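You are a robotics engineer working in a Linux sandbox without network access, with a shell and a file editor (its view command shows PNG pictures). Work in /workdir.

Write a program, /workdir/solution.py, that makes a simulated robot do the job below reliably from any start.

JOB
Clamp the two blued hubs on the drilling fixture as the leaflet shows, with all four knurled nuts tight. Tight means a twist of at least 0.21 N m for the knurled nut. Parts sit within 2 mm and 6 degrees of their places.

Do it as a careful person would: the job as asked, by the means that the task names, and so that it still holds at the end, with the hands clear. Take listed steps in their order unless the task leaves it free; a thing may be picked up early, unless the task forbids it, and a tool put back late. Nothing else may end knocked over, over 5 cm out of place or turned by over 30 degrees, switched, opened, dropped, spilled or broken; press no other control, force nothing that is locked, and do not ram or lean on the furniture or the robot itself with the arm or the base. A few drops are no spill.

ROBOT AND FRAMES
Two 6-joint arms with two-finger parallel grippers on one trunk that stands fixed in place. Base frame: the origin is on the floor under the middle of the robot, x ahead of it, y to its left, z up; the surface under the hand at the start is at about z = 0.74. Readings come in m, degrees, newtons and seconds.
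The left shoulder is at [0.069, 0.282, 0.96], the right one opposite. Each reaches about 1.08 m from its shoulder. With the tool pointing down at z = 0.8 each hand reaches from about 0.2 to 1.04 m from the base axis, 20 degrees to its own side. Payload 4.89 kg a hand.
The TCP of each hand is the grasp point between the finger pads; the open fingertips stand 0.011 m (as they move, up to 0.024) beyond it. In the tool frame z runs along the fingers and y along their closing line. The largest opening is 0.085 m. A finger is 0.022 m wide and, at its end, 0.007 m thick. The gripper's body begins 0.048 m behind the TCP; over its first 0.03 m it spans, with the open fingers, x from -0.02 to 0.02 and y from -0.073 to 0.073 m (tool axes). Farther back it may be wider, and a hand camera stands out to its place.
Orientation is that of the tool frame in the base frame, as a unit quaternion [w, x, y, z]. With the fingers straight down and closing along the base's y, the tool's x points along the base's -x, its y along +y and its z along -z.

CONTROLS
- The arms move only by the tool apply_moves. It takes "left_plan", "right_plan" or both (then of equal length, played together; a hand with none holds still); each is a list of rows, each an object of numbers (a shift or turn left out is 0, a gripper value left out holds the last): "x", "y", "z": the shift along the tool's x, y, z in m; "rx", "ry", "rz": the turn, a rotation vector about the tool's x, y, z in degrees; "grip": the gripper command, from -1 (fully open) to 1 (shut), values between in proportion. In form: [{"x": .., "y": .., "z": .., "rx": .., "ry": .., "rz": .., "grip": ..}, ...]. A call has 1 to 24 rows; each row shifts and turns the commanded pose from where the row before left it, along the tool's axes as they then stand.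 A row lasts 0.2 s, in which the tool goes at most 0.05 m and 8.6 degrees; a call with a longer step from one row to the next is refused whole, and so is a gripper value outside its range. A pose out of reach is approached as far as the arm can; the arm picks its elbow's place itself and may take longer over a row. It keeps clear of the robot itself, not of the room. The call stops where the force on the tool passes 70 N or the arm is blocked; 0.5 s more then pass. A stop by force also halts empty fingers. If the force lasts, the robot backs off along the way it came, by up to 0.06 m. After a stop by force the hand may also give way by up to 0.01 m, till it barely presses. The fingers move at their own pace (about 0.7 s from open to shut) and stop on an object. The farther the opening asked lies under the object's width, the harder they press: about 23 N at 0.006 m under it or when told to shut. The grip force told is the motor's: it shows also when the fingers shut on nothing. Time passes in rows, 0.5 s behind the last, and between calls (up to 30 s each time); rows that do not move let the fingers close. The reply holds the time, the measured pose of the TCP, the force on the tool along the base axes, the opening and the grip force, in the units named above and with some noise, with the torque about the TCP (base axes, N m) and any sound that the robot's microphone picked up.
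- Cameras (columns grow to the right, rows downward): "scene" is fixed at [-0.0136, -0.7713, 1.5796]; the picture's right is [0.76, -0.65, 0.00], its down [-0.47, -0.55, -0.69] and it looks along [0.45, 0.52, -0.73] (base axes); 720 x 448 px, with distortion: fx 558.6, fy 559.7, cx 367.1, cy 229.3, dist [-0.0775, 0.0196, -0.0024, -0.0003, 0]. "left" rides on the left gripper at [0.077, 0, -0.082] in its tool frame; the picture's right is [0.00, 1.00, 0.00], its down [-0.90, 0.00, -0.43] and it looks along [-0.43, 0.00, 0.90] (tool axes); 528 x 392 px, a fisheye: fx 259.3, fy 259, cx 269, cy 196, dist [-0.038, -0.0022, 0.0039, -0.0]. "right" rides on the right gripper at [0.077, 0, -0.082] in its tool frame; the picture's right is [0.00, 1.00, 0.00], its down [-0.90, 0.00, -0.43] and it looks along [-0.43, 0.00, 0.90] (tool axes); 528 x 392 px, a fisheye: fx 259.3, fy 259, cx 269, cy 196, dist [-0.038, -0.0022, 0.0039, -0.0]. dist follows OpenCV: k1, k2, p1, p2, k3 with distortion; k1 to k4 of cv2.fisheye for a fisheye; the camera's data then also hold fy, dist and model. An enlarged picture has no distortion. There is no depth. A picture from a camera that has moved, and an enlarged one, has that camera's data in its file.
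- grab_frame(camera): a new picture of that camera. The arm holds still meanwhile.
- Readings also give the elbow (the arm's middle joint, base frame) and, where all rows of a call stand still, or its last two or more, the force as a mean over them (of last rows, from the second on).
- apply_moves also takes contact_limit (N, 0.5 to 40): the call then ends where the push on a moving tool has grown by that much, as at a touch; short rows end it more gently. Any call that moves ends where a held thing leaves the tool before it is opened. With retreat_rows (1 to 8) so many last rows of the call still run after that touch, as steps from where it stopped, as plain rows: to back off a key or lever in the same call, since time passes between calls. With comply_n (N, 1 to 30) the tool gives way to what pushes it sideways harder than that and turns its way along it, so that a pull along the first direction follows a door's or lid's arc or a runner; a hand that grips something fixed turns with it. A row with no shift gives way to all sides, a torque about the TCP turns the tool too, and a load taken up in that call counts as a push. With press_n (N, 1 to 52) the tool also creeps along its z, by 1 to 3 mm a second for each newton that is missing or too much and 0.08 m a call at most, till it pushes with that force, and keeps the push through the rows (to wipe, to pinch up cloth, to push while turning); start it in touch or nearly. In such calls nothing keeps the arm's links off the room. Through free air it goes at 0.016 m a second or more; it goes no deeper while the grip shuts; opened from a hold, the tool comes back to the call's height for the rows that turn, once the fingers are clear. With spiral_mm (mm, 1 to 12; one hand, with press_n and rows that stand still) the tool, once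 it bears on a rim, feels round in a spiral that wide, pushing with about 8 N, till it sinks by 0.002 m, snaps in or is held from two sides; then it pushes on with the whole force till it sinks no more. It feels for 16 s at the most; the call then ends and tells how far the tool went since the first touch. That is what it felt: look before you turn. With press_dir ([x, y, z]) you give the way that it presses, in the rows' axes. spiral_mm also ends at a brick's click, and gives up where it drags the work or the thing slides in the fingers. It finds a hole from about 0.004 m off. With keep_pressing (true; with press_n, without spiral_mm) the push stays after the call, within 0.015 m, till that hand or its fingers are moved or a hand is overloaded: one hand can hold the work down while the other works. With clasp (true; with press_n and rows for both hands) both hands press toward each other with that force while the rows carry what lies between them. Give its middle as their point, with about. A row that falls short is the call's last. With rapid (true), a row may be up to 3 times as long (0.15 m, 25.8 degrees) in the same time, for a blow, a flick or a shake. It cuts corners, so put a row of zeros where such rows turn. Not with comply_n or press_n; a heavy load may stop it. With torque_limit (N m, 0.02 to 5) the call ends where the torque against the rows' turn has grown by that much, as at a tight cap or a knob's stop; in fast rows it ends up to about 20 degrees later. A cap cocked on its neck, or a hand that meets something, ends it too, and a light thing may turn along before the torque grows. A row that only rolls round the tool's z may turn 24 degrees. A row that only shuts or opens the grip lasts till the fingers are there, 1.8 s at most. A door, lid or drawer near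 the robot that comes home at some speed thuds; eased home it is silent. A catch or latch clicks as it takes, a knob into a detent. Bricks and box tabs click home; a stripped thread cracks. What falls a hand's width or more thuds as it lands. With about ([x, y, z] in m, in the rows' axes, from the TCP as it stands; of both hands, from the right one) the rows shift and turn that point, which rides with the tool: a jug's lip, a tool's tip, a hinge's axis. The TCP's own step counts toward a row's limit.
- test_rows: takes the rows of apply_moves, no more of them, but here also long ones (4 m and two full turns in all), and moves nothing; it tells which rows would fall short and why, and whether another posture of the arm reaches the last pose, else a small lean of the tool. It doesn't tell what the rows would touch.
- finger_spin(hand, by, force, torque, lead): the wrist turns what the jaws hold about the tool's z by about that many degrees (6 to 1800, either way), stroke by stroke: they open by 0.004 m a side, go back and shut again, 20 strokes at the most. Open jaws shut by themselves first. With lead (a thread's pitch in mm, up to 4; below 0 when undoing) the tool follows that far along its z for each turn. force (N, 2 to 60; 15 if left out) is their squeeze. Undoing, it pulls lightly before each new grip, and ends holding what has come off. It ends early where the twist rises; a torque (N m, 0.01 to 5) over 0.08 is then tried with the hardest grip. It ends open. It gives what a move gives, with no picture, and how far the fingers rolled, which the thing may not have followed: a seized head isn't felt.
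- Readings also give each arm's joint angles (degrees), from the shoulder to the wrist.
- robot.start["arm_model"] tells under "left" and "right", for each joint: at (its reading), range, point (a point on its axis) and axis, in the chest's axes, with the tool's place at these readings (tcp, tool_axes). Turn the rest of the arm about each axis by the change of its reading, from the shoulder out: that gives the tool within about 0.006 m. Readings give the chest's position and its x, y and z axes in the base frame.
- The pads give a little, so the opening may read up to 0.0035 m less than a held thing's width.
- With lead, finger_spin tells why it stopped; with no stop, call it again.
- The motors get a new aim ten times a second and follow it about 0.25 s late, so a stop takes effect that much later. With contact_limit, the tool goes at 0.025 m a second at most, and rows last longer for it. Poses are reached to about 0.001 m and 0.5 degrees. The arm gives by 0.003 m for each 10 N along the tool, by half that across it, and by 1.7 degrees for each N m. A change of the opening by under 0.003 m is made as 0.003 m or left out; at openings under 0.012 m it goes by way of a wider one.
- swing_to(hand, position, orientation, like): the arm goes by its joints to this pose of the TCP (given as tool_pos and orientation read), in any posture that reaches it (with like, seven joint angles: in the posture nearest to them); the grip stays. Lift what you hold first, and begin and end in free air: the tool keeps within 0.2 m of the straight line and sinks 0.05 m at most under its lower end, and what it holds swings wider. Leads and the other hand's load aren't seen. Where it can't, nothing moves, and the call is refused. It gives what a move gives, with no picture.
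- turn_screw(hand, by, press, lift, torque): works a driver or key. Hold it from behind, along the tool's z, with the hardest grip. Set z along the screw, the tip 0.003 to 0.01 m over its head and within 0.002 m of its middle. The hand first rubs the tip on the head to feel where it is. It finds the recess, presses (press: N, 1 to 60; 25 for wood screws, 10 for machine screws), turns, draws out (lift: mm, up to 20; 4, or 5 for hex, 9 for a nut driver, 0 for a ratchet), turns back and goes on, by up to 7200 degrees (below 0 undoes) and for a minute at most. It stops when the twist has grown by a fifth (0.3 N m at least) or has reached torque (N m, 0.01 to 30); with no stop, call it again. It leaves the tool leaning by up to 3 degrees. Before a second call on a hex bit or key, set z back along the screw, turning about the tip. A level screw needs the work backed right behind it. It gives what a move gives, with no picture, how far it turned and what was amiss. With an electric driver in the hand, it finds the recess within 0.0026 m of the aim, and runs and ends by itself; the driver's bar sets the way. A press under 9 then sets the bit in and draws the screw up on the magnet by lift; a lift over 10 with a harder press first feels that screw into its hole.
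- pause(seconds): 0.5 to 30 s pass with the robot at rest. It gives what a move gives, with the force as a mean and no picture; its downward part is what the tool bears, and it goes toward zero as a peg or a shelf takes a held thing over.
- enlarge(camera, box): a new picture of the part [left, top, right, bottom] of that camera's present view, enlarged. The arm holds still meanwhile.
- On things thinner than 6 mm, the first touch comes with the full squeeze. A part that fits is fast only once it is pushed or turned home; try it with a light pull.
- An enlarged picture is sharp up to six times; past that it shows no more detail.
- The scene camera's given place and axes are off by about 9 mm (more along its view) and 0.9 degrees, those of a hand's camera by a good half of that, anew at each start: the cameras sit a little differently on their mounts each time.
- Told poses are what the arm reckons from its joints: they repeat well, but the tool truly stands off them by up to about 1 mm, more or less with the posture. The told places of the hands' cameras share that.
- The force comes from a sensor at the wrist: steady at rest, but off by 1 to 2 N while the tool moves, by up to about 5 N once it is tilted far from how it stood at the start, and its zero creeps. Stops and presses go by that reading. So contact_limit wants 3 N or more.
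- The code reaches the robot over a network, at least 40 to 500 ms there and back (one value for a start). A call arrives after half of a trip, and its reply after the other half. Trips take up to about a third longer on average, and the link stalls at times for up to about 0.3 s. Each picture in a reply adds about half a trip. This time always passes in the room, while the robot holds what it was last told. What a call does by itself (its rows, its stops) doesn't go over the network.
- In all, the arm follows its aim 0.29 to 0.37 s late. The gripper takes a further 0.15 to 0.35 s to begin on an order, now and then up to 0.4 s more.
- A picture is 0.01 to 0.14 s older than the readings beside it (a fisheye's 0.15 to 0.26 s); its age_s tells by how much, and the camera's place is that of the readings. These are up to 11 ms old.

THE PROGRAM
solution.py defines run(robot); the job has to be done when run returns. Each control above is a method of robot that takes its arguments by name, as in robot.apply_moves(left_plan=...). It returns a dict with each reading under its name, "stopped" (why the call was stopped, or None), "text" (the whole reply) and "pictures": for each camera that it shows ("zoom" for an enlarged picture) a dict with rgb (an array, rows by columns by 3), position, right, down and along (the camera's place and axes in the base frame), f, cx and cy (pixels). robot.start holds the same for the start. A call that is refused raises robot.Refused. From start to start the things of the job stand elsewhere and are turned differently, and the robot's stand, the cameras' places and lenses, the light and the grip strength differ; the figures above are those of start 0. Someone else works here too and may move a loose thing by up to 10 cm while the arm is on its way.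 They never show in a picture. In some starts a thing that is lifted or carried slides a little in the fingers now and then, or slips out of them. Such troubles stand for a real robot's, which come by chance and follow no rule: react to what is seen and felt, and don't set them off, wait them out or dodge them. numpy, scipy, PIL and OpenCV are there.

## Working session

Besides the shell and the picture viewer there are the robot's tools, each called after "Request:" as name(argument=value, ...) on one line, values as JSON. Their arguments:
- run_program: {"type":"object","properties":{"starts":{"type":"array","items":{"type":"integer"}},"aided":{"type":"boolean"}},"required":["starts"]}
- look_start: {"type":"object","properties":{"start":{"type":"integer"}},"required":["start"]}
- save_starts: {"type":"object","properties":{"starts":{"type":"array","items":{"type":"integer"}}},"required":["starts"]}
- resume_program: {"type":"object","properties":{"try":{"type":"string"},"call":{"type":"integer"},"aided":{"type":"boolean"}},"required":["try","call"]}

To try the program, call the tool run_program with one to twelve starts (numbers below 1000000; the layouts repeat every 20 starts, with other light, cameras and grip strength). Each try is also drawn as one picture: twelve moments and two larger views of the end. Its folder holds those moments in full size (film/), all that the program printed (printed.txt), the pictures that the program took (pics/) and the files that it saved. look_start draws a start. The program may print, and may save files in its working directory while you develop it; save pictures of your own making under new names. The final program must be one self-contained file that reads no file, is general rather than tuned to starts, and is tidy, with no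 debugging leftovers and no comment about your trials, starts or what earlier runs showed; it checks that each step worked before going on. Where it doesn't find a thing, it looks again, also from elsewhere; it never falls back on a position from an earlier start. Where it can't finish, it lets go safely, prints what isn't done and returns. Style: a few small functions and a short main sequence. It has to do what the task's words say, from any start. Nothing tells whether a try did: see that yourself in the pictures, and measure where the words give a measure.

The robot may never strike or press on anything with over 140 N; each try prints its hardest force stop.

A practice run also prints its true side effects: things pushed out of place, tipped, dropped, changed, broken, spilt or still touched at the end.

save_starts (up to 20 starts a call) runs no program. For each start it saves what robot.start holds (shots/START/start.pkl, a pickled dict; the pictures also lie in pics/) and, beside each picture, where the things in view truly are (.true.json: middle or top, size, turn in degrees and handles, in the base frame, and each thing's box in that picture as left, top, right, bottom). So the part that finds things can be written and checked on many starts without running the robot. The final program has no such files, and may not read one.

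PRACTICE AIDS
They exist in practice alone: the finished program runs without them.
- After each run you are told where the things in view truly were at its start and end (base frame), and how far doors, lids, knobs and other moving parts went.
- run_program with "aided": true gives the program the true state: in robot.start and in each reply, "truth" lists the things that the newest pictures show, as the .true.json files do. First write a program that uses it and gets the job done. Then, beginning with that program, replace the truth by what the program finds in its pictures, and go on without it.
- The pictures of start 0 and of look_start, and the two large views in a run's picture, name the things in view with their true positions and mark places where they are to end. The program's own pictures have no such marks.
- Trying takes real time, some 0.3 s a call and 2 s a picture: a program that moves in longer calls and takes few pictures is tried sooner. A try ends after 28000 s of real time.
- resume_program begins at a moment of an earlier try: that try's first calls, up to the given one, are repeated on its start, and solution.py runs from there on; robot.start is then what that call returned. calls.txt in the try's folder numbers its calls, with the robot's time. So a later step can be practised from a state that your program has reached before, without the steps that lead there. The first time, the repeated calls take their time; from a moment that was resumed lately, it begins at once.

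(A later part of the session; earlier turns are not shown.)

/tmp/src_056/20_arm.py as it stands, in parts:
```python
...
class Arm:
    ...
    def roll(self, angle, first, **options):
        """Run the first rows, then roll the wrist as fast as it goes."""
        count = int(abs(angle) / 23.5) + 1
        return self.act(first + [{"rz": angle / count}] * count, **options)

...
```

View /tmp/m.png

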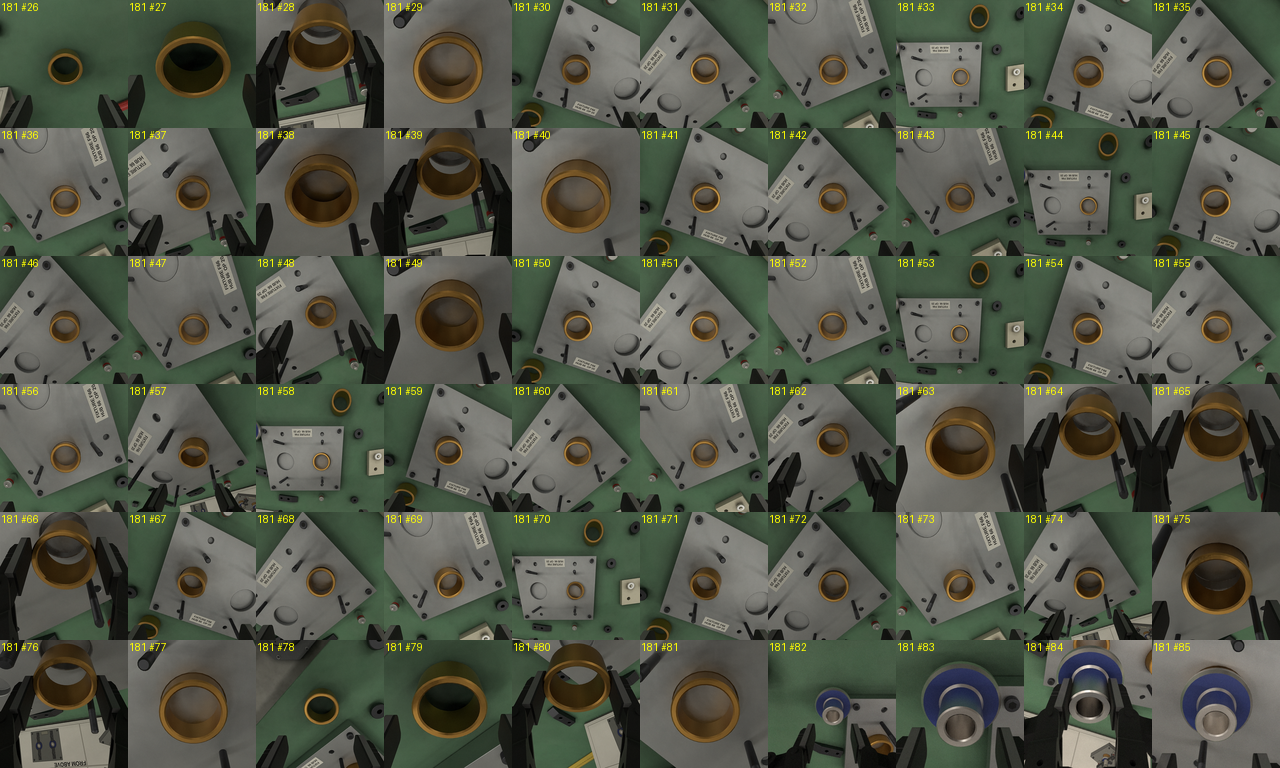

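View /tmp/m2.png

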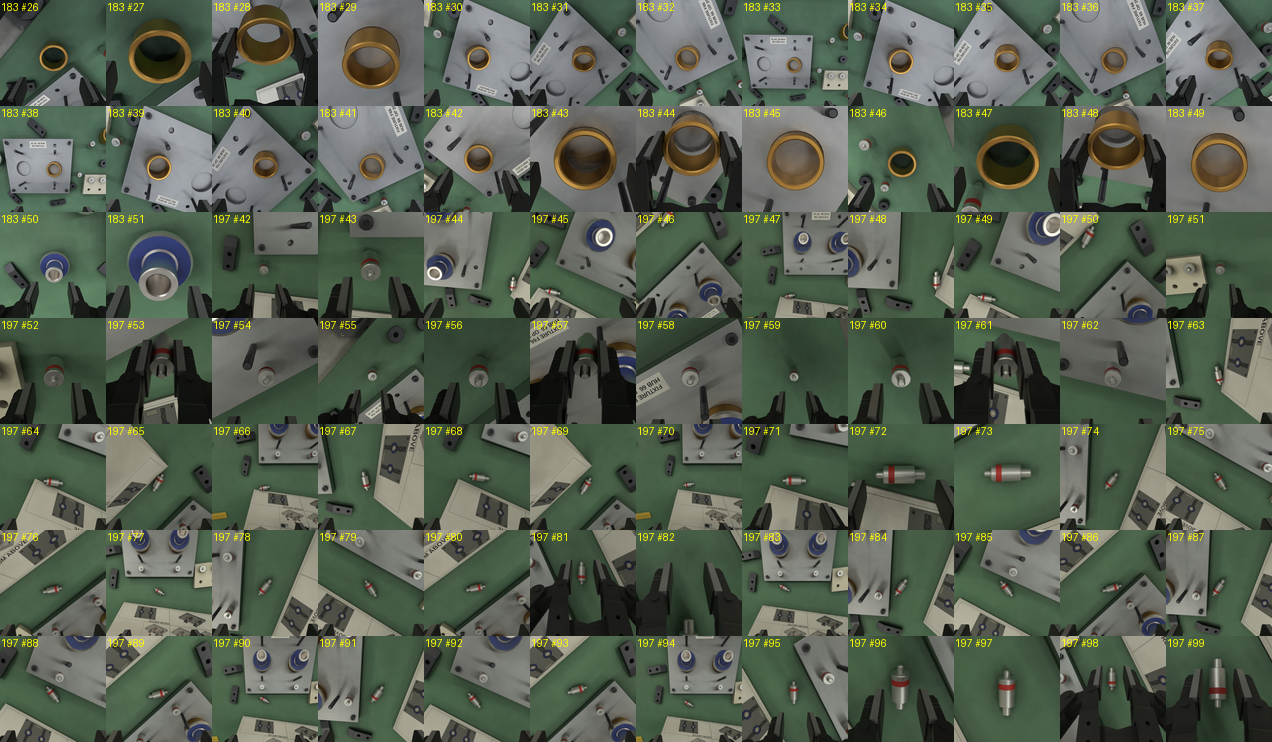

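```bash
cd /workdir && python3 - <<'E'
for run,idx in (('056_start181',29),('056_start181',40),('056_start183',29),('052_start159',29),('052_start161',36),('052_start163',29),('052_start167',36),('055_start161',33)):
    L=[l for l in open(f'runs/{run}/calls.txt') if 'enlarge' in l]
    print(run,idx,'release call',int(L[idx].split()[0])-2)
E
cat > solution.py <<'E'
import numpy as np
from scipy.spatial.transform import Rotation
def run(robot):
    s = robot.start
    h = min(("left", "right"), key=lambda h: s[h + "_tool_pos"][2])
    R = Rotation.from_quat(np.roll(s[h + "_orientation"], -1)).as_matrix()
    up = R[2]
    def go(d, step, **o):
        n = int(abs(d) / step) + 1
        r = robot.apply_moves(**{h + "_plan": [dict(zip("xyz", map(float, up * d / n)))] * n + [{}]}, **o)
        print(d, r[h + "_tool_pos"], r[h + "_force"], r[h + "_grip_width"], r["stopped"], r.get("sound"))
        return r
    def jaws(w): robot.apply_moves(**{h + "_plan": [{"grip": 1 - 2 * w / 0.085}]})
    print(h, s[h + "_tool_pos"], s[h + "_grip_width"], up.round(2))
    go(0.025, 0.015)
    jaws(0.038)
    go(-0.020, 0.003, contact_limit=25)
    go(0.11, 0.04)
    robot.enlarge(camera=h, box=[190, 100, 350, 260])
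E
```

```text
056_start181 29 release call 70
056_start181 40 release call 105
056_start183 29 release call 70
052_start159 29 release call 70
052_start161 36 release call 98
052_start163 29 release call 70
052_start167 36 release call 101
055_start161 33 release call 86
```

Request:
resume_program(try="056_start181", call=70)

```text
start 181: the program ran to its end; ended at 160 s after 5 calls; force stops 0; side effects: none; picture: runs/057_start181/film.png
truly, at the start (base frame, m): nest ring middle [0.372, -0.028, 0.756], turned -104.0 degrees; blued hub middle [0.381, -0.459, 0.776], turned -37.0 degrees; nest ring middle [0.796, 0.15, 0.756], turned -42.0 degrees; blued hub middle [0.446, -0.313, 0.776], turned 63.0 degrees; heel post middle [0.42, 0.279, 0.765], turned -70.0 degrees; strap clamp middle [0.698, -0.227, 0.746], turned 171.0 degrees; thick washer middle [0.507, 0.257, 0.768], turned -82.0 degrees; heel post middle [0.471, 0.323, 0.765], turned 25.0 degrees; strap clamp middle [0.581, -0.329, 0.746], turned -17.0 degrees; thick washer middle [0.514, 0.207, 0.768], turned -82.0 degrees; heel post middle [0.549, 0.383, 0.765], turned 173.0 degrees; strap clamp middle [0.576, -0.562, 0.746], turned 15.0 degrees; thick washer middle [0.521, 0.158, 0.768], turned -82.0 degrees; heel post middle [0.683, -0.088, 0.765], turned 85.0 degrees; strap clamp middle [0.677, -0.407, 0.746], turned -87.0 degrees; thick washer middle [0.527, 0.108, 0.768], turned -82.0 degrees
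truly, at the end (base frame, m): nest ring middle [0.372, -0.028, 0.756], turned -104.0 degrees; blued hub middle [0.381, -0.459, 0.776], turned -37.0 degrees; nest ring middle [0.545, -0.085, 0.769], turned -59.0 degrees; blued hub middle [0.446, -0.313, 0.776], turned 63.0 degrees; heel post middle [0.42, 0.279, 0.765], turned -70.0 degrees; strap clamp middle [0.698, -0.227, 0.746], turned 171.0 degrees; thick washer middle [0.507, 0.257, 0.768], turned -82.0 degrees; heel post middle [0.471, 0.323, 0.765], turned 25.0 degrees; strap clamp middle [0.581, -0.329, 0.746], turned -17.0 degrees; thick washer middle [0.514, 0.207, 0.768], turned -82.0 degrees; heel post middle [0.549, 0.383, 0.765], turned 173.0 degrees; strap clamp middle [0.576, -0.562, 0.746], turned 15.0 degrees; thick washer middle [0.521, 0.158, 0.768], turned -82.0 degrees; heel post middle [0.683, -0.088, 0.765], turned 85.0 degrees; strap clamp middle [0.677, -0.407, 0.746], turned -87.0 degrees; thick washer middle [0.527, 0.108, 0.768], turned -82.0 degrees
left [0.5436, -0.0855, 0.7991] 0.0684 [ 0. -0. -1.]
0.025 [0.5435, -0.0852, 0.8241] [0.3, 0.6, -0.1] 0.0684 None None
-0.02 [0.5438, -0.0856, 0.8068] [-1.3, 2.1, 6.3] 0.0384 None None
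0.11 [0.5434, -0.0857, 0.9146] [0.5, 0.2, -0.2] 0.0384 None None
```

Request:
resume_program(try="056_start181", call=105)

```text
start 181: the program ran to its end; ended at 217 s after 5 calls; force stops 0; side effects: none; picture: runs/058_start181/film.png
truly, at the start (base frame, m): nest ring middle [0.372, -0.028, 0.756], turned -104.0 degrees; blued hub middle [0.381, -0.459, 0.776], turned -37.0 degrees; nest ring middle [0.796, 0.15, 0.756], turned -42.0 degrees; blued hub middle [0.446, -0.313, 0.776], turned 63.0 degrees; heel post middle [0.42, 0.279, 0.765], turned -70.0 degrees; strap clamp middle [0.698, -0.227, 0.746], turned 171.0 degrees; thick washer middle [0.507, 0.257, 0.768], turned -82.0 degrees; heel post middle [0.471, 0.323, 0.765], turned 25.0 degrees; strap clamp middle [0.581, -0.329, 0.746], turned -17.0 degrees; thick washer middle [0.514, 0.207, 0.768], turned -82.0 degrees; heel post middle [0.549, 0.383, 0.765], turned 173.0 degrees; strap clamp middle [0.576, -0.562, 0.746], turned 15.0 degrees; thick washer middle [0.521, 0.158, 0.768], turned -82.0 degrees; heel post middle [0.683, -0.088, 0.765], turned 85.0 degrees; strap clamp middle [0.677, -0.407, 0.746], turned -87.0 degrees; thick washer middle [0.527, 0.108, 0.768], turned -82.0 degrees
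truly, at the end (base frame, m): nest ring middle [0.372, -0.028, 0.756], turned -104.0 degrees; blued hub middle [0.381, -0.459, 0.776], turned -37.0 degrees; nest ring middle [0.545, -0.085, 0.769], turned -58.0 degrees; blued hub middle [0.446, -0.313, 0.776], turned 63.0 degrees; heel post middle [0.42, 0.279, 0.765], turned -70.0 degrees; strap clamp middle [0.698, -0.227, 0.746], turned 171.0 degrees; thick washer middle [0.507, 0.257, 0.768], turned -82.0 degrees; strap clamp middle [0.581, -0.329, 0.746], turned -17.0 degrees; thick washer middle [0.514, 0.207, 0.768], turned -82.0 degrees; strap clamp middle [0.576, -0.562, 0.746], turned 15.0 degrees; thick washer middle [0.521, 0.158, 0.768], turned -82.0 degrees; heel post middle [0.683, -0.088, 0.765], turned 85.0 degrees; strap clamp middle [0.677, -0.407, 0.746], turned -87.0 degrees; thick washer middle [0.527, 0.108, 0.768], turned -82.0 degrees; knurled nut middle [0.455, 0.038, 0.748], turned -138.0 degrees; knurled nut middle [0.703, 0.051, 0.748], turned -60.0 degrees
left [0.545, -0.0855, 0.7996] 0.0684 [ 0.08 -0.   -1.  ]
0.025 [0.5451, -0.0854, 0.8245] [0.6, 0.0, 0.3] 0.0684 None None
-0.02 [0.5452, -0.0859, 0.8076] [-1.3, 0.6, 6.8] 0.0384 None None
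0.11 [0.545, -0.0858, 0.9149] [0.7, 0.1, -0.2] 0.0384 None None
```

Request:
resume_program(try="056_start183", call=70)

```text
start 183: the program ran to its end; ended at 183 s after 5 calls; force stops 0; side effects: none; picture: runs/059_start183/film.png
truly, at the start (base frame, m): nest ring middle [0.319, 0.172, 0.756], turned 86.0 degrees; blued hub middle [0.402, -0.28, 0.776], turned 10.0 degrees; nest ring middle [0.289, 0.02, 0.756], turned -92.0 degrees; blued hub middle [0.515, -0.366, 0.776], turned 157.0 degrees; heel post middle [0.355, 0.104, 0.765], turned 95.0 degrees; strap clamp middle [0.61, -0.016, 0.746], turned -169.0 degrees; thick washer middle [0.492, 0.275, 0.768], turned -90.0 degrees; heel post middle [0.468, 0.068, 0.765], turned 93.0 degrees; strap clamp middle [0.293, -0.105, 0.746], turned -38.0 degrees; thick washer middle [0.492, 0.225, 0.768], turned -90.0 degrees; heel post middle [0.588, 0.22, 0.765], turned -21.0 degrees; strap clamp middle [0.583, -0.231, 0.746], turned -49.0 degrees; thick washer middle [0.492, 0.175, 0.768], turned -90.0 degrees; heel post middle [0.376, 0.197, 0.765], turned -173.0 degrees; strap clamp middle [0.528, -0.474, 0.746], turned -74.0 degrees; thick washer middle [0.492, 0.125, 0.768], turned -90.0 degrees
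truly, at the end (base frame, m): nest ring middle [0.319, 0.172, 0.756], turned 86.0 degrees; blued hub middle [0.402, -0.28, 0.776], turned 10.0 degrees; nest ring middle [0.447, -0.036, 0.775], turned -78.0 degrees; blued hub middle [0.515, -0.366, 0.776], turned 157.0 degrees; heel post middle [0.355, 0.104, 0.765], turned 95.0 degrees; strap clamp middle [0.61, -0.016, 0.746], turned -169.0 degrees; thick washer middle [0.492, 0.275, 0.768], turned -90.0 degrees; heel post middle [0.468, 0.068, 0.765], turned 93.0 degrees; strap clamp middle [0.293, -0.105, 0.746], turned -38.0 degrees; thick washer middle [0.492, 0.225, 0.768], turned -90.0 degrees; heel post middle [0.588, 0.22, 0.765], turned -21.0 degrees; strap clamp middle [0.583, -0.231, 0.746], turned -49.0 degrees; thick washer middle [0.492, 0.175, 0.768], turned -90.0 degrees; heel post middle [0.376, 0.197, 0.765], turned -173.0 degrees; strap clamp middle [0.528, -0.474, 0.746], turned -74.0 degrees; thick washer middle [0.492, 0.125, 0.768], turned -90.0 degrees
left [0.4441, -0.0334, 0.7997] 0.0684 [-0.   -0.01 -1.  ]
0.025 [0.4438, -0.0339, 0.8245] [-0.6, -0.3, -1.3] 0.0684 None None
-0.02 [0.4455, -0.0322, 0.817] [-0.6, 2.3, 3.9] 0.0331 stopped in row 8 (left hand): the force on the tool changed by as much as was asked; the commanded pose now lies on the row's line, as far along as the tool got None
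0.11 [0.4441, -0.0341, 0.9251] [-0.8, -0.4, -0.9] 0.038 None None
```

Request:
resume_program(try="052_start159", call=70)

```text
start 159: the program ran to its end; ended at 180 s after 5 calls; force stops 0; side effects: none; picture: runs/060_start159/film.png
truly, at the start (base frame, m): nest ring middle [0.323, 0.05, 0.756], turned -47.0 degrees; blued hub middle [0.367, -0.283, 0.776], turned -44.0 degrees; nest ring middle [0.355, 0.386, 0.756], turned 143.0 degrees; blued hub middle [0.641, -0.415, 0.776], turned -66.0 degrees; heel post middle [0.665, 0.331, 0.765], turned -97.0 degrees; strap clamp middle [0.396, -0.179, 0.746], turned 23.0 degrees; thick washer middle [0.564, 0.394, 0.768], turned -88.0 degrees; heel post middle [0.624, 0.103, 0.765], turned -28.0 degrees; strap clamp middle [0.571, -0.219, 0.746], turned -145.0 degrees; thick washer middle [0.565, 0.344, 0.768], turned -88.0 degrees; heel post middle [0.48, 0.304, 0.765], turned -73.0 degrees; strap clamp middle [0.486, -0.168, 0.746], turned -48.0 degrees; thick washer middle [0.567, 0.294, 0.768], turned -88.0 degrees; heel post middle [0.426, 0.388, 0.765], turned 163.0 degrees; strap clamp middle [0.49, -0.304, 0.746], turned -57.0 degrees; thick washer middle [0.569, 0.244, 0.768], turned -88.0 degrees
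truly, at the end (base frame, m): nest ring middle [0.493, 0.115, 0.774], turned -31.0 degrees; blued hub middle [0.367, -0.283, 0.776], turned -44.0 degrees; nest ring middle [0.355, 0.386, 0.756], turned 143.0 degrees; blued hub middle [0.641, -0.415, 0.776], turned -66.0 degrees; heel post middle [0.665, 0.331, 0.765], turned -97.0 degrees; strap clamp middle [0.396, -0.179, 0.746], turned 23.0 degrees; thick washer middle [0.564, 0.394, 0.768], turned -88.0 degrees; heel post middle [0.624, 0.103, 0.765], turned -28.0 degrees; strap clamp middle [0.571, -0.219, 0.746], turned -145.0 degrees; thick washer middle [0.565, 0.344, 0.768], turned -88.0 degrees; heel post middle [0.48, 0.304, 0.765], turned -73.0 degrees; strap clamp middle [0.486, -0.168, 0.746], turned -48.0 degrees; thick washer middle [0.567, 0.294, 0.768], turned -88.0 degrees; heel post middle [0.426, 0.388, 0.765], turned 163.0 degrees; strap clamp middle [0.49, -0.304, 0.746], turned -57.0 degrees; thick washer middle [0.569, 0.244, 0.768], turned -88.0 degrees
left [0.4959, 0.1155, 0.7994] 0.0683 [-0.   -0.01 -1.  ]
0.025 [0.4957, 0.1156, 0.8244] [0.5, -0.7, -0.4] 0.0683 None None
-0.02 [0.4967, 0.1168, 0.8157] [-1.2, -0.4, 4.6] 0.0383 stopped in row 8 (left hand): the force on the tool changed by as much as was asked; the commanded pose now lies on the row's line, as far along as the tool got None
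0.11 [0.4944, 0.115, 0.9252] [0.3, 0.2, -0.2] 0.0383 None None
```

Request:
resume_program(try="052_start163", call=70)

```text
start 163: the program ran to its end; ended at 159 s after 5 calls; force stops 0; side effects: none; picture: runs/061_start163/film.png
truly, at the start (base frame, m): nest ring middle [0.319, 0.172, 0.756], turned 86.0 degrees; blued hub middle [0.402, -0.28, 0.776], turned 11.0 degrees; nest ring middle [0.289, 0.02, 0.756], turned -92.0 degrees; blued hub middle [0.516, -0.366, 0.776], turned 157.0 degrees; heel post middle [0.355, 0.105, 0.765], turned 95.0 degrees; strap clamp middle [0.61, -0.016, 0.746], turned -169.0 degrees; thick washer middle [0.492, 0.275, 0.768], turned -90.0 degrees; heel post middle [0.468, 0.069, 0.765], turned 93.0 degrees; strap clamp middle [0.293, -0.105, 0.746], turned -38.0 degrees; thick washer middle [0.492, 0.225, 0.768], turned -90.0 degrees; heel post middle [0.588, 0.22, 0.765], turned -21.0 degrees; strap clamp middle [0.583, -0.231, 0.746], turned -49.0 degrees; thick washer middle [0.492, 0.175, 0.768], turned -90.0 degrees; heel post middle [0.376, 0.197, 0.765], turned -173.0 degrees; strap clamp middle [0.529, -0.474, 0.746], turned -74.0 degrees; thick washer middle [0.492, 0.125, 0.768], turned -90.0 degrees
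truly, at the end (base frame, m): nest ring middle [0.319, 0.172, 0.756], turned 86.0 degrees; blued hub middle [0.402, -0.28, 0.776], turned 11.0 degrees; nest ring middle [0.444, -0.034, 0.774], turned -77.0 degrees; blued hub middle [0.516, -0.366, 0.776], turned 157.0 degrees; heel post middle [0.355, 0.105, 0.765], turned 95.0 degrees; strap clamp middle [0.61, -0.016, 0.746], turned -169.0 degrees; thick washer middle [0.492, 0.275, 0.768], turned -90.0 degrees; heel post middle [0.468, 0.069, 0.765], turned 93.0 degrees; strap clamp middle [0.293, -0.105, 0.746], turned -38.0 degrees; thick washer middle [0.492, 0.225, 0.768], turned -90.0 degrees; heel post middle [0.588, 0.22, 0.765], turned -21.0 degrees; strap clamp middle [0.583, -0.231, 0.746], turned -49.0 degrees; thick washer middle [0.492, 0.175, 0.768], turned -90.0 degrees; heel post middle [0.376, 0.197, 0.765], turned -173.0 degrees; strap clamp middle [0.529, -0.474, 0.746], turned -74.0 degrees; thick washer middle [0.492, 0.125, 0.768], turned -90.0 degrees
left [0.4458, -0.0364, 0.7978] 0.0685 [ 0.    0.01 -1.  ]
0.025 [0.4457, -0.0362, 0.8233] [0.1, 0.1, 0.1] 0.0685 None None
-0.02 [0.4462, -0.0371, 0.8136] [0.2, 0.6, 0.3] 0.0468 stopped in row 8 (left hand): the force on the tool changed by as much as was asked; the commanded pose now lies on the row's line, as far along as the tool got None
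0.11 [0.4457, -0.0367, 0.8293] [0.3, 0.1, 0.0] 0.0375 stopped in row 1 (left hand): the held thing left the tool; the commanded pose is now the measured one None
```

Request:
resume_program(try="052_start167", call=101)

```text
start 167: the program ran to its end; ended at 221 s after 5 calls; force stops 0; side effects: none; picture: runs/062_start167/film.png
truly, at the start (base frame, m): nest ring middle [0.304, 0.095, 0.756], turned 110.0 degrees; blued hub middle [0.597, -0.178, 0.776], turned -5.0 degrees; nest ring middle [0.381, 0.443, 0.756], turned 161.0 degrees; blued hub middle [0.475, -0.392, 0.776], turned -36.0 degrees; heel post middle [0.708, 0.235, 0.765], turned 15.0 degrees; strap clamp middle [0.564, -0.288, 0.746], turned -72.0 degrees; thick washer middle [0.475, 0.287, 0.768], turned -91.0 degrees; heel post middle [0.645, 0.236, 0.765], turned -35.0 degrees; strap clamp middle [0.451, -0.259, 0.746], turned 82.0 degrees; thick washer middle [0.475, 0.237, 0.768], turned -91.0 degrees; heel post middle [0.315, 0.172, 0.765], turned -65.0 degrees; strap clamp middle [0.356, -0.432, 0.746], turned -6.0 degrees; thick washer middle [0.474, 0.187, 0.768], turned -91.0 degrees; heel post middle [0.632, -0.011, 0.765], turned 150.0 degrees; strap clamp middle [0.344, -0.288, 0.746], turned -28.0 degrees; thick washer middle [0.473, 0.137, 0.768], turned -91.0 degrees
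truly, at the end (base frame, m): nest ring middle [0.445, 0.015, 0.769], turned 140.0 degrees; blued hub middle [0.597, -0.178, 0.776], turned -5.0 degrees; nest ring middle [0.446, -0.116, 0.773], turned 103.0 degrees; blued hub middle [0.475, -0.392, 0.776], turned -36.0 degrees; heel post middle [0.708, 0.235, 0.765], turned 15.0 degrees; strap clamp middle [0.564, -0.288, 0.746], turned -72.0 degrees; thick washer middle [0.475, 0.287, 0.768], turned -91.0 degrees; heel post middle [0.645, 0.236, 0.765], turned -35.0 degrees; strap clamp middle [0.451, -0.259, 0.746], turned 82.0 degrees; thick washer middle [0.475, 0.237, 0.768], turned -91.0 degrees; heel post middle [0.315, 0.172, 0.765], turned -65.0 degrees; strap clamp middle [0.356, -0.432, 0.746], turned -6.0 degrees; thick washer middle [0.474, 0.187, 0.768], turned -91.0 degrees; heel post middle [0.632, -0.011, 0.765], turned 150.0 degrees; strap clamp middle [0.344, -0.288, 0.746], turned -28.0 degrees; thick washer middle [0.473, 0.137, 0.768], turned -91.0 degrees
left [0.4456, -0.1152, 0.7994] 0.0689 [ 0.   -0.01 -1.  ]
0.025 [0.4454, -0.1153, 0.8245] [-0.1, 0.7, -0.3] 0.0689 None None
-0.02 [0.4446, -0.1159, 0.8129] [-4.3, 3.7, 19.5] 0.0392 None None
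0.11 [0.4443, -0.1154, 0.9138] [-0.1, 0.1, -0.6] 0.0376 None None
```

Request:
resume_program(try="055_start161", call=86)

```text
start 161: the program ran to its end; ended at 177 s after 5 calls; force stops 0; side effects: none; picture: runs/063_start161/film.png
truly, at the start (base frame, m): nest ring middle [0.372, -0.028, 0.756], turned -104.0 degrees; blued hub middle [0.381, -0.459, 0.776], turned -37.0 degrees; nest ring middle [0.796, 0.15, 0.756], turned -42.0 degrees; blued hub middle [0.446, -0.313, 0.776], turned 63.0 degrees; heel post middle [0.419, 0.28, 0.765], turned -70.0 degrees; strap clamp middle [0.698, -0.227, 0.746], turned 171.0 degrees; thick washer middle [0.507, 0.257, 0.768], turned -82.0 degrees; heel post middle [0.471, 0.323, 0.765], turned 25.0 degrees; strap clamp middle [0.581, -0.329, 0.746], turned -17.0 degrees; thick washer middle [0.514, 0.207, 0.768], turned -82.0 degrees; heel post middle [0.549, 0.383, 0.765], turned 173.0 degrees; strap clamp middle [0.576, -0.562, 0.746], turned 15.0 degrees; thick washer middle [0.521, 0.158, 0.768], turned -82.0 degrees; heel post middle [0.683, -0.087, 0.765], turned 85.0 degrees; strap clamp middle [0.677, -0.407, 0.746], turned -87.0 degrees; thick washer middle [0.527, 0.108, 0.768], turned -82.0 degrees
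truly, at the end (base frame, m): nest ring middle [0.544, -0.214, 0.773], turned -102.0 degrees; blued hub middle [0.381, -0.459, 0.776], turned -37.0 degrees; nest ring middle [0.545, -0.085, 0.769], turned -58.0 degrees; blued hub middle [0.446, -0.313, 0.776], turned 63.0 degrees; heel post middle [0.419, 0.28, 0.765], turned -70.0 degrees; strap clamp middle [0.698, -0.227, 0.746], turned 171.0 degrees; thick washer middle [0.507, 0.257, 0.768], turned -82.0 degrees; heel post middle [0.471, 0.323, 0.765], turned 25.0 degrees; strap clamp middle [0.581, -0.329, 0.746], turned -17.0 degrees; thick washer middle [0.514, 0.207, 0.768], turned -82.0 degrees; heel post middle [0.549, 0.383, 0.765], turned 173.0 degrees; strap clamp middle [0.576, -0.562, 0.746], turned 15.0 degrees; thick washer middle [0.521, 0.158, 0.768], turned -82.0 degrees; heel post middle [0.683, -0.087, 0.765], turned 85.0 degrees; strap clamp middle [0.677, -0.407, 0.746], turned -87.0 degrees; thick washer middle [0.527, 0.108, 0.768], turned -82.0 degrees
left [0.5461, -0.2151, 0.7985] 0.068 [ 0.  0. -1.]
0.025 [0.5458, -0.215, 0.8237] [0.6, -0.6, 0.5] 0.068 None None
-0.02 [0.5474, -0.2141, 0.8125] [-0.8, 5.0, 17.7] 0.0388 None None
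0.11 [0.5459, -0.2148, 0.9139] [0.7, -0.2, 0.1] 0.038 None None
```

```bash
cd /workdir && cp /tmp/final_056.py /workdir/solution.py && cmp solution.py runs/056_start200/solution.py && echo same && wc solution.py && python3 -m py_compile solution.py && ls runs | tail -8
```

```text
same
 1581  9850 78223 solution.py
056_start248
057_start181
058_start181
059_start183
060_start159
061_start163
062_start167
063_start161
```

```bash
cd /workdir && cat solution.py | head -400
```

```text
"""Clamp the two hubs on the drilling fixture, in the order of the leaflet.

The hand cameras are calibrated on the fixture and survey the bench. Then the nest rings, hubs, heel posts,
straps, washers and nuts are put on one by one, each checked by touch and by sight, and the nuts are tightened.

Lengths are in metres, angles in degrees and poses are 4x4 matrices in the base frame.
A part's own frame lies in the middle of its underside, with z up; a strap's x points to its nose.
"""
from contextlib import contextmanager, suppress
from dataclasses import dataclass, field, replace
from functools import cached_property, lru_cache
from itertools import product

import cv2
import numpy as np
from numpy.linalg import inv, norm
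from scipy.ndimage import map_coordinates
from scipy.optimize import least_squares
from scipy.spatial.transform import Rotation

MM = 0.001
BENCH = 0.740    # height of the bench top


class Trouble(Exception):
    """A step did not work out."""


# ---------------------------------------------------------------- geometry

def frame(x=0.0, y=0.0, z=0.0, yaw=0.0, tilt=0.0):
    """A pose that is tilted about y and then turned about the vertical."""
    pose = np.eye(4)
    pose[:3, :3] = Rotation.from_euler("ZY", [yaw, tilt], degrees=True).as_matrix()
    pose[:3, 3] = x, y, z
    return pose


def nudge(step):
    """The pose for a shift and a rotation vector (radians), given as six numbers."""
    pose = frame(*step[:3])
    pose[:3, :3] = Rotation.from_rotvec(step[3:6]).as_matrix()
    return pose


def raised(pose, height):
    return frame(z=height) @ pose


def at_height(pose, height):
    return raised(pose, height - pose[2, 3])


def spun(pose, angle):
    """The pose, turned about the vertical through its own origin."""
    return frame(*pose[:3, 3], angle) @ frame(*-pose[:3, 3]) @ pose


def carry(pose, points):
    return np.asarray(points) @ pose[:3, :3].T + pose[:3, 3]


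def heading(pose):
    return np.degrees(np.arctan2(-pose[0, 1], pose[1, 1]))


def wrap(angle):
    return (angle + 180) % 360 - 180


def unit(vectors):
    return vectors / np.maximum(norm(vectors, axis=-1, keepdims=True), 1e-12)


def gap(pose, other):
    """Level distance between two poses."""
    return norm(pose[:2, 3] - other[:2, 3])


def fingertip(opening):
    """How far the fingertips stand beyond the TCP; they swing out as the jaws close."""
    return np.sqrt(0.0575 ** 2 - (opening / 2 - 0.0055) ** 2) - 0.033


FINGERS_DOWN = frame(tilt=180)




# ---------------------------------------------------------------- arms

def jaws(width):
    """The row that sets the jaws to this opening."""
    return {"grip": float(np.clip(1 - 2 * width / 0.085, -1, 1))}


class Arm:
    """One arm with its gripper and its hand camera."""

    TRAVEL_HEIGHT = BENCH + 0.17

    def __init__(self, robot, name):
        self.robot, self.name, self.reading = robot, name, robot.start
        self.side = 1 if name == "left" else -1
        self.base = np.add(robot.start["arm_model"][name]["point"][0], robot.start["chest position"])
        self.mount = np.eye(4)    # true camera pose within the told one
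        self.bias = np.eye(4)     # brings this arm's told poses in line with the other's
        self.aim = self.pose
        self.lens = robot.start["pictures"][name]
        self.camera = inv(self.pose) @ camera_pose(self.lens)
        self.fence = None         # pose of the leaflet; the hand crosses only in front of it
        self.other = None

    def read(self, key):
        return np.array(self.reading[f"{self.name}_{key}"])

    @property
    def pose(self):
        pose = frame(*self.read("tool_pos"))
        pose[:3, :3] = Rotation.from_quat(np.roll(self.read("orientation"), -1)).as_matrix()
        return self.bias @ pose

    def posture(self, pose):
        """Distance from shoulder to wrist, and the wrist's roll, with the tool at this pose."""
        wrist = pose[:3, 3] - 0.242 * pose[:3, 2] - self.base
        swing = np.arctan2(wrist[1], wrist[0]) + self.side * np.arcsin(0.134 / max(norm(wrist[:2]), 0.135))
        across = np.array([-np.sin(swing), np.cos(swing), 0])
        ahead = unit(np.cross(pose[:3, 2], across))
        stretch = norm(wrist - 0.1 * ahead + self.side * 0.134 * across)
        return stretch, np.degrees(np.arctan2(ahead @ pose[:3, 1], -ahead @ pose[:3, 0]))

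    def between(self, start, end, step=0.04, turn=8.0):
        """Poses from start to end, turning the way that the wrist allows and skirting the arm's base."""
        spin = wrap(heading(end) - heading(start))
        rolled = self.posture(start)[1] - self.posture(end)[1]
        spin += 360 * np.round((rolled - spin) / 360)
        lean = Rotation.from_matrix((inv(frame(yaw=spin) @ start) @ end)[:3, :3]).as_rotvec()
        shift = end[:3, 3] - start[:3, 3]
        radii = [min(norm(pose[:2, 3] - self.base[:2]), 0.4) for pose in (start, end)]

        def at(share):
            pose = frame(yaw=spin * share) @ start @ nudge(np.r_[0, 0, 0, lean * share])
            pose[:3, 3] = start[:3, 3] + shift * share
            out = pose[:2, 3] - self.base[:2]
            pose[:2, 3] += unit(out) * max(0.0, np.interp(share, (0, 1), radii) - norm(out))
            return pose

        length = 30 * norm(np.diff([at(share)[:3, 3] for share in np.linspace(0, 1, 31)], axis=0), axis=1).max()
        count = int(max(length / step, (abs(spin) + np.degrees(norm(lean))) / turn)) + 1
        return [at(share) for share in np.arange(1, count + 1) / count]

    def behind(self, pose):
        """How far the pose lies behind the leaflet's front edge."""
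        return 0.0 if self.fence is None else max(0.0, carry(inv(self.fence), pose[:3, 3])[0])

    def aloft(self, pose, height):
        """The poses that lead from this one up to the given height and out in front of the leaflet."""
        poses = [pose, raised(pose, max(0.0, height - pose[2, 3]))]
        if self.behind(pose) > 0 and poses[1][2, 3] < BENCH + 0.3:
            poses.append(frame(*-self.behind(pose) * self.fence[:3, 0]) @ poses[1])
        return poses

    def route(self, start, target, **pace):
        """Poses that lead up, across and down to the target."""
        height = max(self.TRAVEL_HEIGHT, min(start[2, 3], target[2, 3]))
        corners = self.aloft(start, height) + self.aloft(target, height)[::-1]
        return [pose for a, b in zip(corners, corners[1:]) if not np.allclose(a, b, atol=1e-5)
                for pose in self.between(a, b, **pace)]

    def rows(self, poses):
        steps = [inv(a) @ b for a, b in zip([self.aim] + poses, poses)]
        numbers = [np.r_[s[:3, 3], Rotation.from_matrix(s[:3, :3]).as_rotvec(degrees=True)] for s in steps]
        return [dict(zip(("x", "y", "z", "rx", "ry", "rz"), map(float, row))) for row in numbers]

    def can_follow(self, poses):
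        self.other.park()
        return "fall short" not in self.robot.test_rows(**{f"{self.name}_plan": self.rows(poses[:24])})["text"]

    def can_reach(self, *targets):
        return self.can_follow([pose for start, target in zip((self.aim,) + targets, targets)
                                for pose in self.route(start, target, step=0.3, turn=60)])

    def note(self, reading, aim=None):
        """Keep a reply, and draw the remembered aim toward the measured pose."""
        self.reading = reading
        pose = self.pose
        off = inv(pose) @ (pose if aim is None else aim)
        turn = Rotation.from_matrix(off[:3, :3]).as_rotvec()
        on_track = norm(off[:3, 3]) < 1.2 * MM and norm(turn) < np.radians(0.7)
        self.aim = pose @ nudge(np.r_[off[:3, 3], turn] * (0.6 if on_track else 0.0))
        return reading["stopped"]

    def follow(self, poses, **options):
        """Run through the poses; returns why the arm stopped early, or None."""
        loaded = self.is_holding
        for first in range(0, max(len(poses) - 1, 1), 23):
            batch = poses[first:first + 24]
            reading = self.robot.apply_moves(**{f"{self.name}_plan": self.rows(batch)}, **options)
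            if self.note(reading, None if reading["stopped"] else batch[-1]):
                return reading["stopped"]
            if loaded and not self.is_holding:
                return "the part left the fingers"
            off = self.aim - batch[-1]
            if (norm(off[:3, 3]) > 15 * MM or abs(off).max() > 0.08) and "press_n" not in options:
                return "out of reach"
        return None

    def move(self, target, step=0.04, **options):
        return self.follow(self.between(self.aim, target, step) + [target], **options)

    def go_along(self, poses):
        """Run through the poses; what the arm drifts on a long way is made up at the end."""
        for way in (poses, poses[-1:]):
            stopped = self.follow(way + poses[-1:])
            if stopped:
                break
            if norm(self.pose[:3, 3] - poses[-1][:3, 3]) < 5 * MM:
                return
        raise Trouble(f"the {self.name} arm did not get to its place ({stopped or 'out of reach'})")

    def travel(self, target):
        self.go_along(self.route(self.aim, target) or [target])

    def rise(self):
        return self.move(self.aloft(self.aim, self.TRAVEL_HEIGHT)[1])

    @property
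    def opening(self):
        return float(self.read("grip_width"))

    @property
    def is_holding(self):
        return self.read("grip_force") > 8

    def act(self, rows, aim=None, **options):
        return self.note(self.robot.apply_moves(**{f"{self.name}_plan": rows}, **options), aim)

    def set_opening(self, width):
        self.act([jaws(width)], self.aim)

    def let_go(self, width):
        """Open the jaws; what they hold is first lowered until it rests on something."""
        if self.is_holding:
            self.move(at_height(self.aim, BENCH + 0.02), 5 * MM, contact_limit=8)
        self.set_opening(width)

    def roll(self, angle, first, **options):
        """Run the first rows, then roll the wrist as fast as it goes."""
        count = int(abs(angle) / 23.5) + 1
        return self.act(first + [{"rz": angle / count}] * count, **options)

    def twist_after(self, angle):
        """Roll the wrist a little; returns the torque about the vertical as it comes to rest."""
        self.act([{"rz": float(angle)}])
        return self.read("moment")[2]

    def park(self):
        rest = frame(0.36, 0.66 * self.side, BENCH + 0.38, 45 * self.side) @ FINGERS_DOWN
        if gap(self.aim, rest) > 0.02:
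            self.travel(rest)

    def overhead(self, spot, height, yaw, lean=0.0):
        """A reachable tool pose that has the camera as nearly as may be at this height over the spot."""
        pose = frame(yaw=yaw, tilt=lean) @ FINGERS_DOWN
        pose[:3, 3] = np.r_[spot[:2], BENCH + height] - carry(pose, self.camera[:3, 3])
        while not 0.25 < self.posture(pose)[0] < 0.795:
            outward = unit(pose[:2, 3] - self.base[:2])
            pose[:2, 3] += outward * (0.01 if self.posture(pose)[0] < 0.5 else -0.01)
        return pose

    def look(self, point, radius):
        """An enlarged picture of the ball round this point."""
        local = carry(inv(self.pose @ self.camera @ self.mount), point)
        angle = np.arctan2(norm(local[:2]), local[2])
        middle = np.array([self.lens["cx"], self.lens["cy"]]) + self.lens["f"] * angle * unit(local[:2])
        size = np.array(self.lens["rgb"].shape[1::-1])
        half = np.clip(self.lens["f"] * np.arctan(radius / norm(local)), size[0] / 12, size[1] / 2)
        middle = np.clip(middle, half, size - half)
        box = [int(edge) for edge in np.r_[middle - half, middle + half]]
        picture = self.robot.enlarge(camera=self.name, box=box)["pictures"]["zoom"]
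        return View(picture, self.pose, self.opening, self.mount, self.bias)


# ---------------------------------------------------------------- shapes (sizes in millimetres)

def circle(radius, height, x=0, y=0, count=24):
    angles = (np.arange(count) + 0.5) * 2 * np.pi / count
    return np.c_[x + radius * np.cos(angles), y + radius * np.sin(angles), np.full(count, height)] * MM


def grid(xs, ys, height):
    return np.array(list(product(xs, ys, [height]))) * MM


def rim(radius, height, out=0, x=0, y=0, count=24, up=1):
    """A round edge, as rows of point, direction and the side it is seen from (so much outward and upward)."""
    radial = circle(1000, 0, count=count)
    return np.stack([circle(radius, height, x, y, count), np.cross([0, 0, 1], radial), out * radial + [0, 0, up]], 1)


def line(start, end, facing=(0, 0, 1), count=12):
    start, end = np.array(start) * MM, np.array(end) * MM
    return np.array([[start + (end - start) * share, unit(end - start), facing]
                     for share in (np.arange(count) + 0.5) / count])


def rectangle(x, y, height, count):
    corners = [(x, y, height), (-x, y, height), (-x, -y, height), (x, -y, height)]
    return np.vstack([line(a, b, count=count) for a, b in zip(corners, corners[1:] + corners[:1])])


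def prism(profile, half):
    """The edges of a profile (x and z, anticlockwise) that is drawn out along y, each as seen from both its faces."""
    edges = []
    for (x0, z0), (x1, z1) in zip(profile, profile[1:] + profile[:1]):
        face, count = (z1 - z0, 0, x0 - x1), int(np.hypot(x1 - x0, z1 - z0) / 8) + 1
        edges += [line((x0, y, z0), (x1, y, z1), facing, count) for y in (-half, half) for facing in (face, (0, y, 0))]
        edges += [line((x, -half, z), (x, half, z), face, 4) for x, z in ((x0, z0), (x1, z1))]
    return edges


def outline(x, y, height):
    return rectangle(x, y, height, 6)[:, 0]


def ridge(*stations):
    """Points along the top of a round part that lies on its side, each given by radius and height."""
    return np.array([[-radius, 0, height] for radius, height in stations]) * MM


def sheet(rises, ys):
    """Points on the sloping leaflet, counted from the middle of its lower edge."""
    return carry(frame(tilt=-60), grid(rises, ys, 0))


def disc(radius, height, x=0, y=0):
    """A solid column as middle, half sides, corner radius and height."""
    return np.array([x, y, 0, 0, radius, height]) * MM


def slab(half_x, half_y, height, x=0, y=0):
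    return np.array([x, y, half_x, half_y, 0, height]) * MM


@dataclass(eq=False)
class Look:
    """How a thing appears in one resting pose."""
    rest: np.ndarray       # its pose on a level surface, before it is turned
    marks: list            # (colour, points, least share); the very first point is never green
    edges: list
    yaws: range = range(1)
    clarity: float = 1.0   # how plainly its edges show
    fallen: bool = False   # whether it lies so only after a fall

    def __post_init__(self):
        self.edges = np.vstack(self.edges)


def fallen(rest, inside, round_it, edges, **more):
    """The look of a dark part after a fall, from points within it and a level ring of points round these."""
    outside = inside.mean(0) + round_it @ rest[:3, :3]
    return Look(rest, [("dark", inside, 0.6), ("not dark", outside, 0.5)], edges, fallen=True, **more)


@dataclass(eq=False)
class Grip:
    """A way to hold a part: where the fingertips reach to, and how the tool stands."""
    width: float
    height: float
    lean: float = 0
    along: float = 0
    spin: float = 0
    aside: float = 0       # a shift across the closing line
    corner: float = 7      # a leaning pad meets the part this far from its middle
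    sink: float = 0        # how much deeper the fingers feel their way, where nothing is under them
    cost: float = 0
    rest: np.ndarray = field(default_factory=frame)    # how the part lies when these figures hold

    def __post_init__(self):
        self.width, self.sink = self.width * MM, self.sink * MM
        tips = frame(self.along * MM, 0, self.height * MM, self.spin) @ frame(self.aside * MM, tilt=self.lean)
        offset = frame(x=self.corner * MM * np.sign(self.lean), z=-fingertip(self.width))
        self.tool = inv(self.rest) @ tips @ FINGERS_DOWN @ offset
        self.cost += abs(self.lean) / 3


def leaning(width, height, leans=(0, 15, -15, 30, -30), **more):
    return [Grip(width, height + abs(lean) / 15, lean, **more) for lean in leans]


def tipping(width, height, asides, **more):
    """Grips that lean so far that the part can be set down a quarter turn further."""
    return [Grip(width, height, lean, aside=aside, corner=corner, cost=20, **more)
            for lean, corner, aside in zip((55, -35), (7, 5), asides)]


@dataclass(eq=False)
class Kind:
    name: str
    solids: list
```

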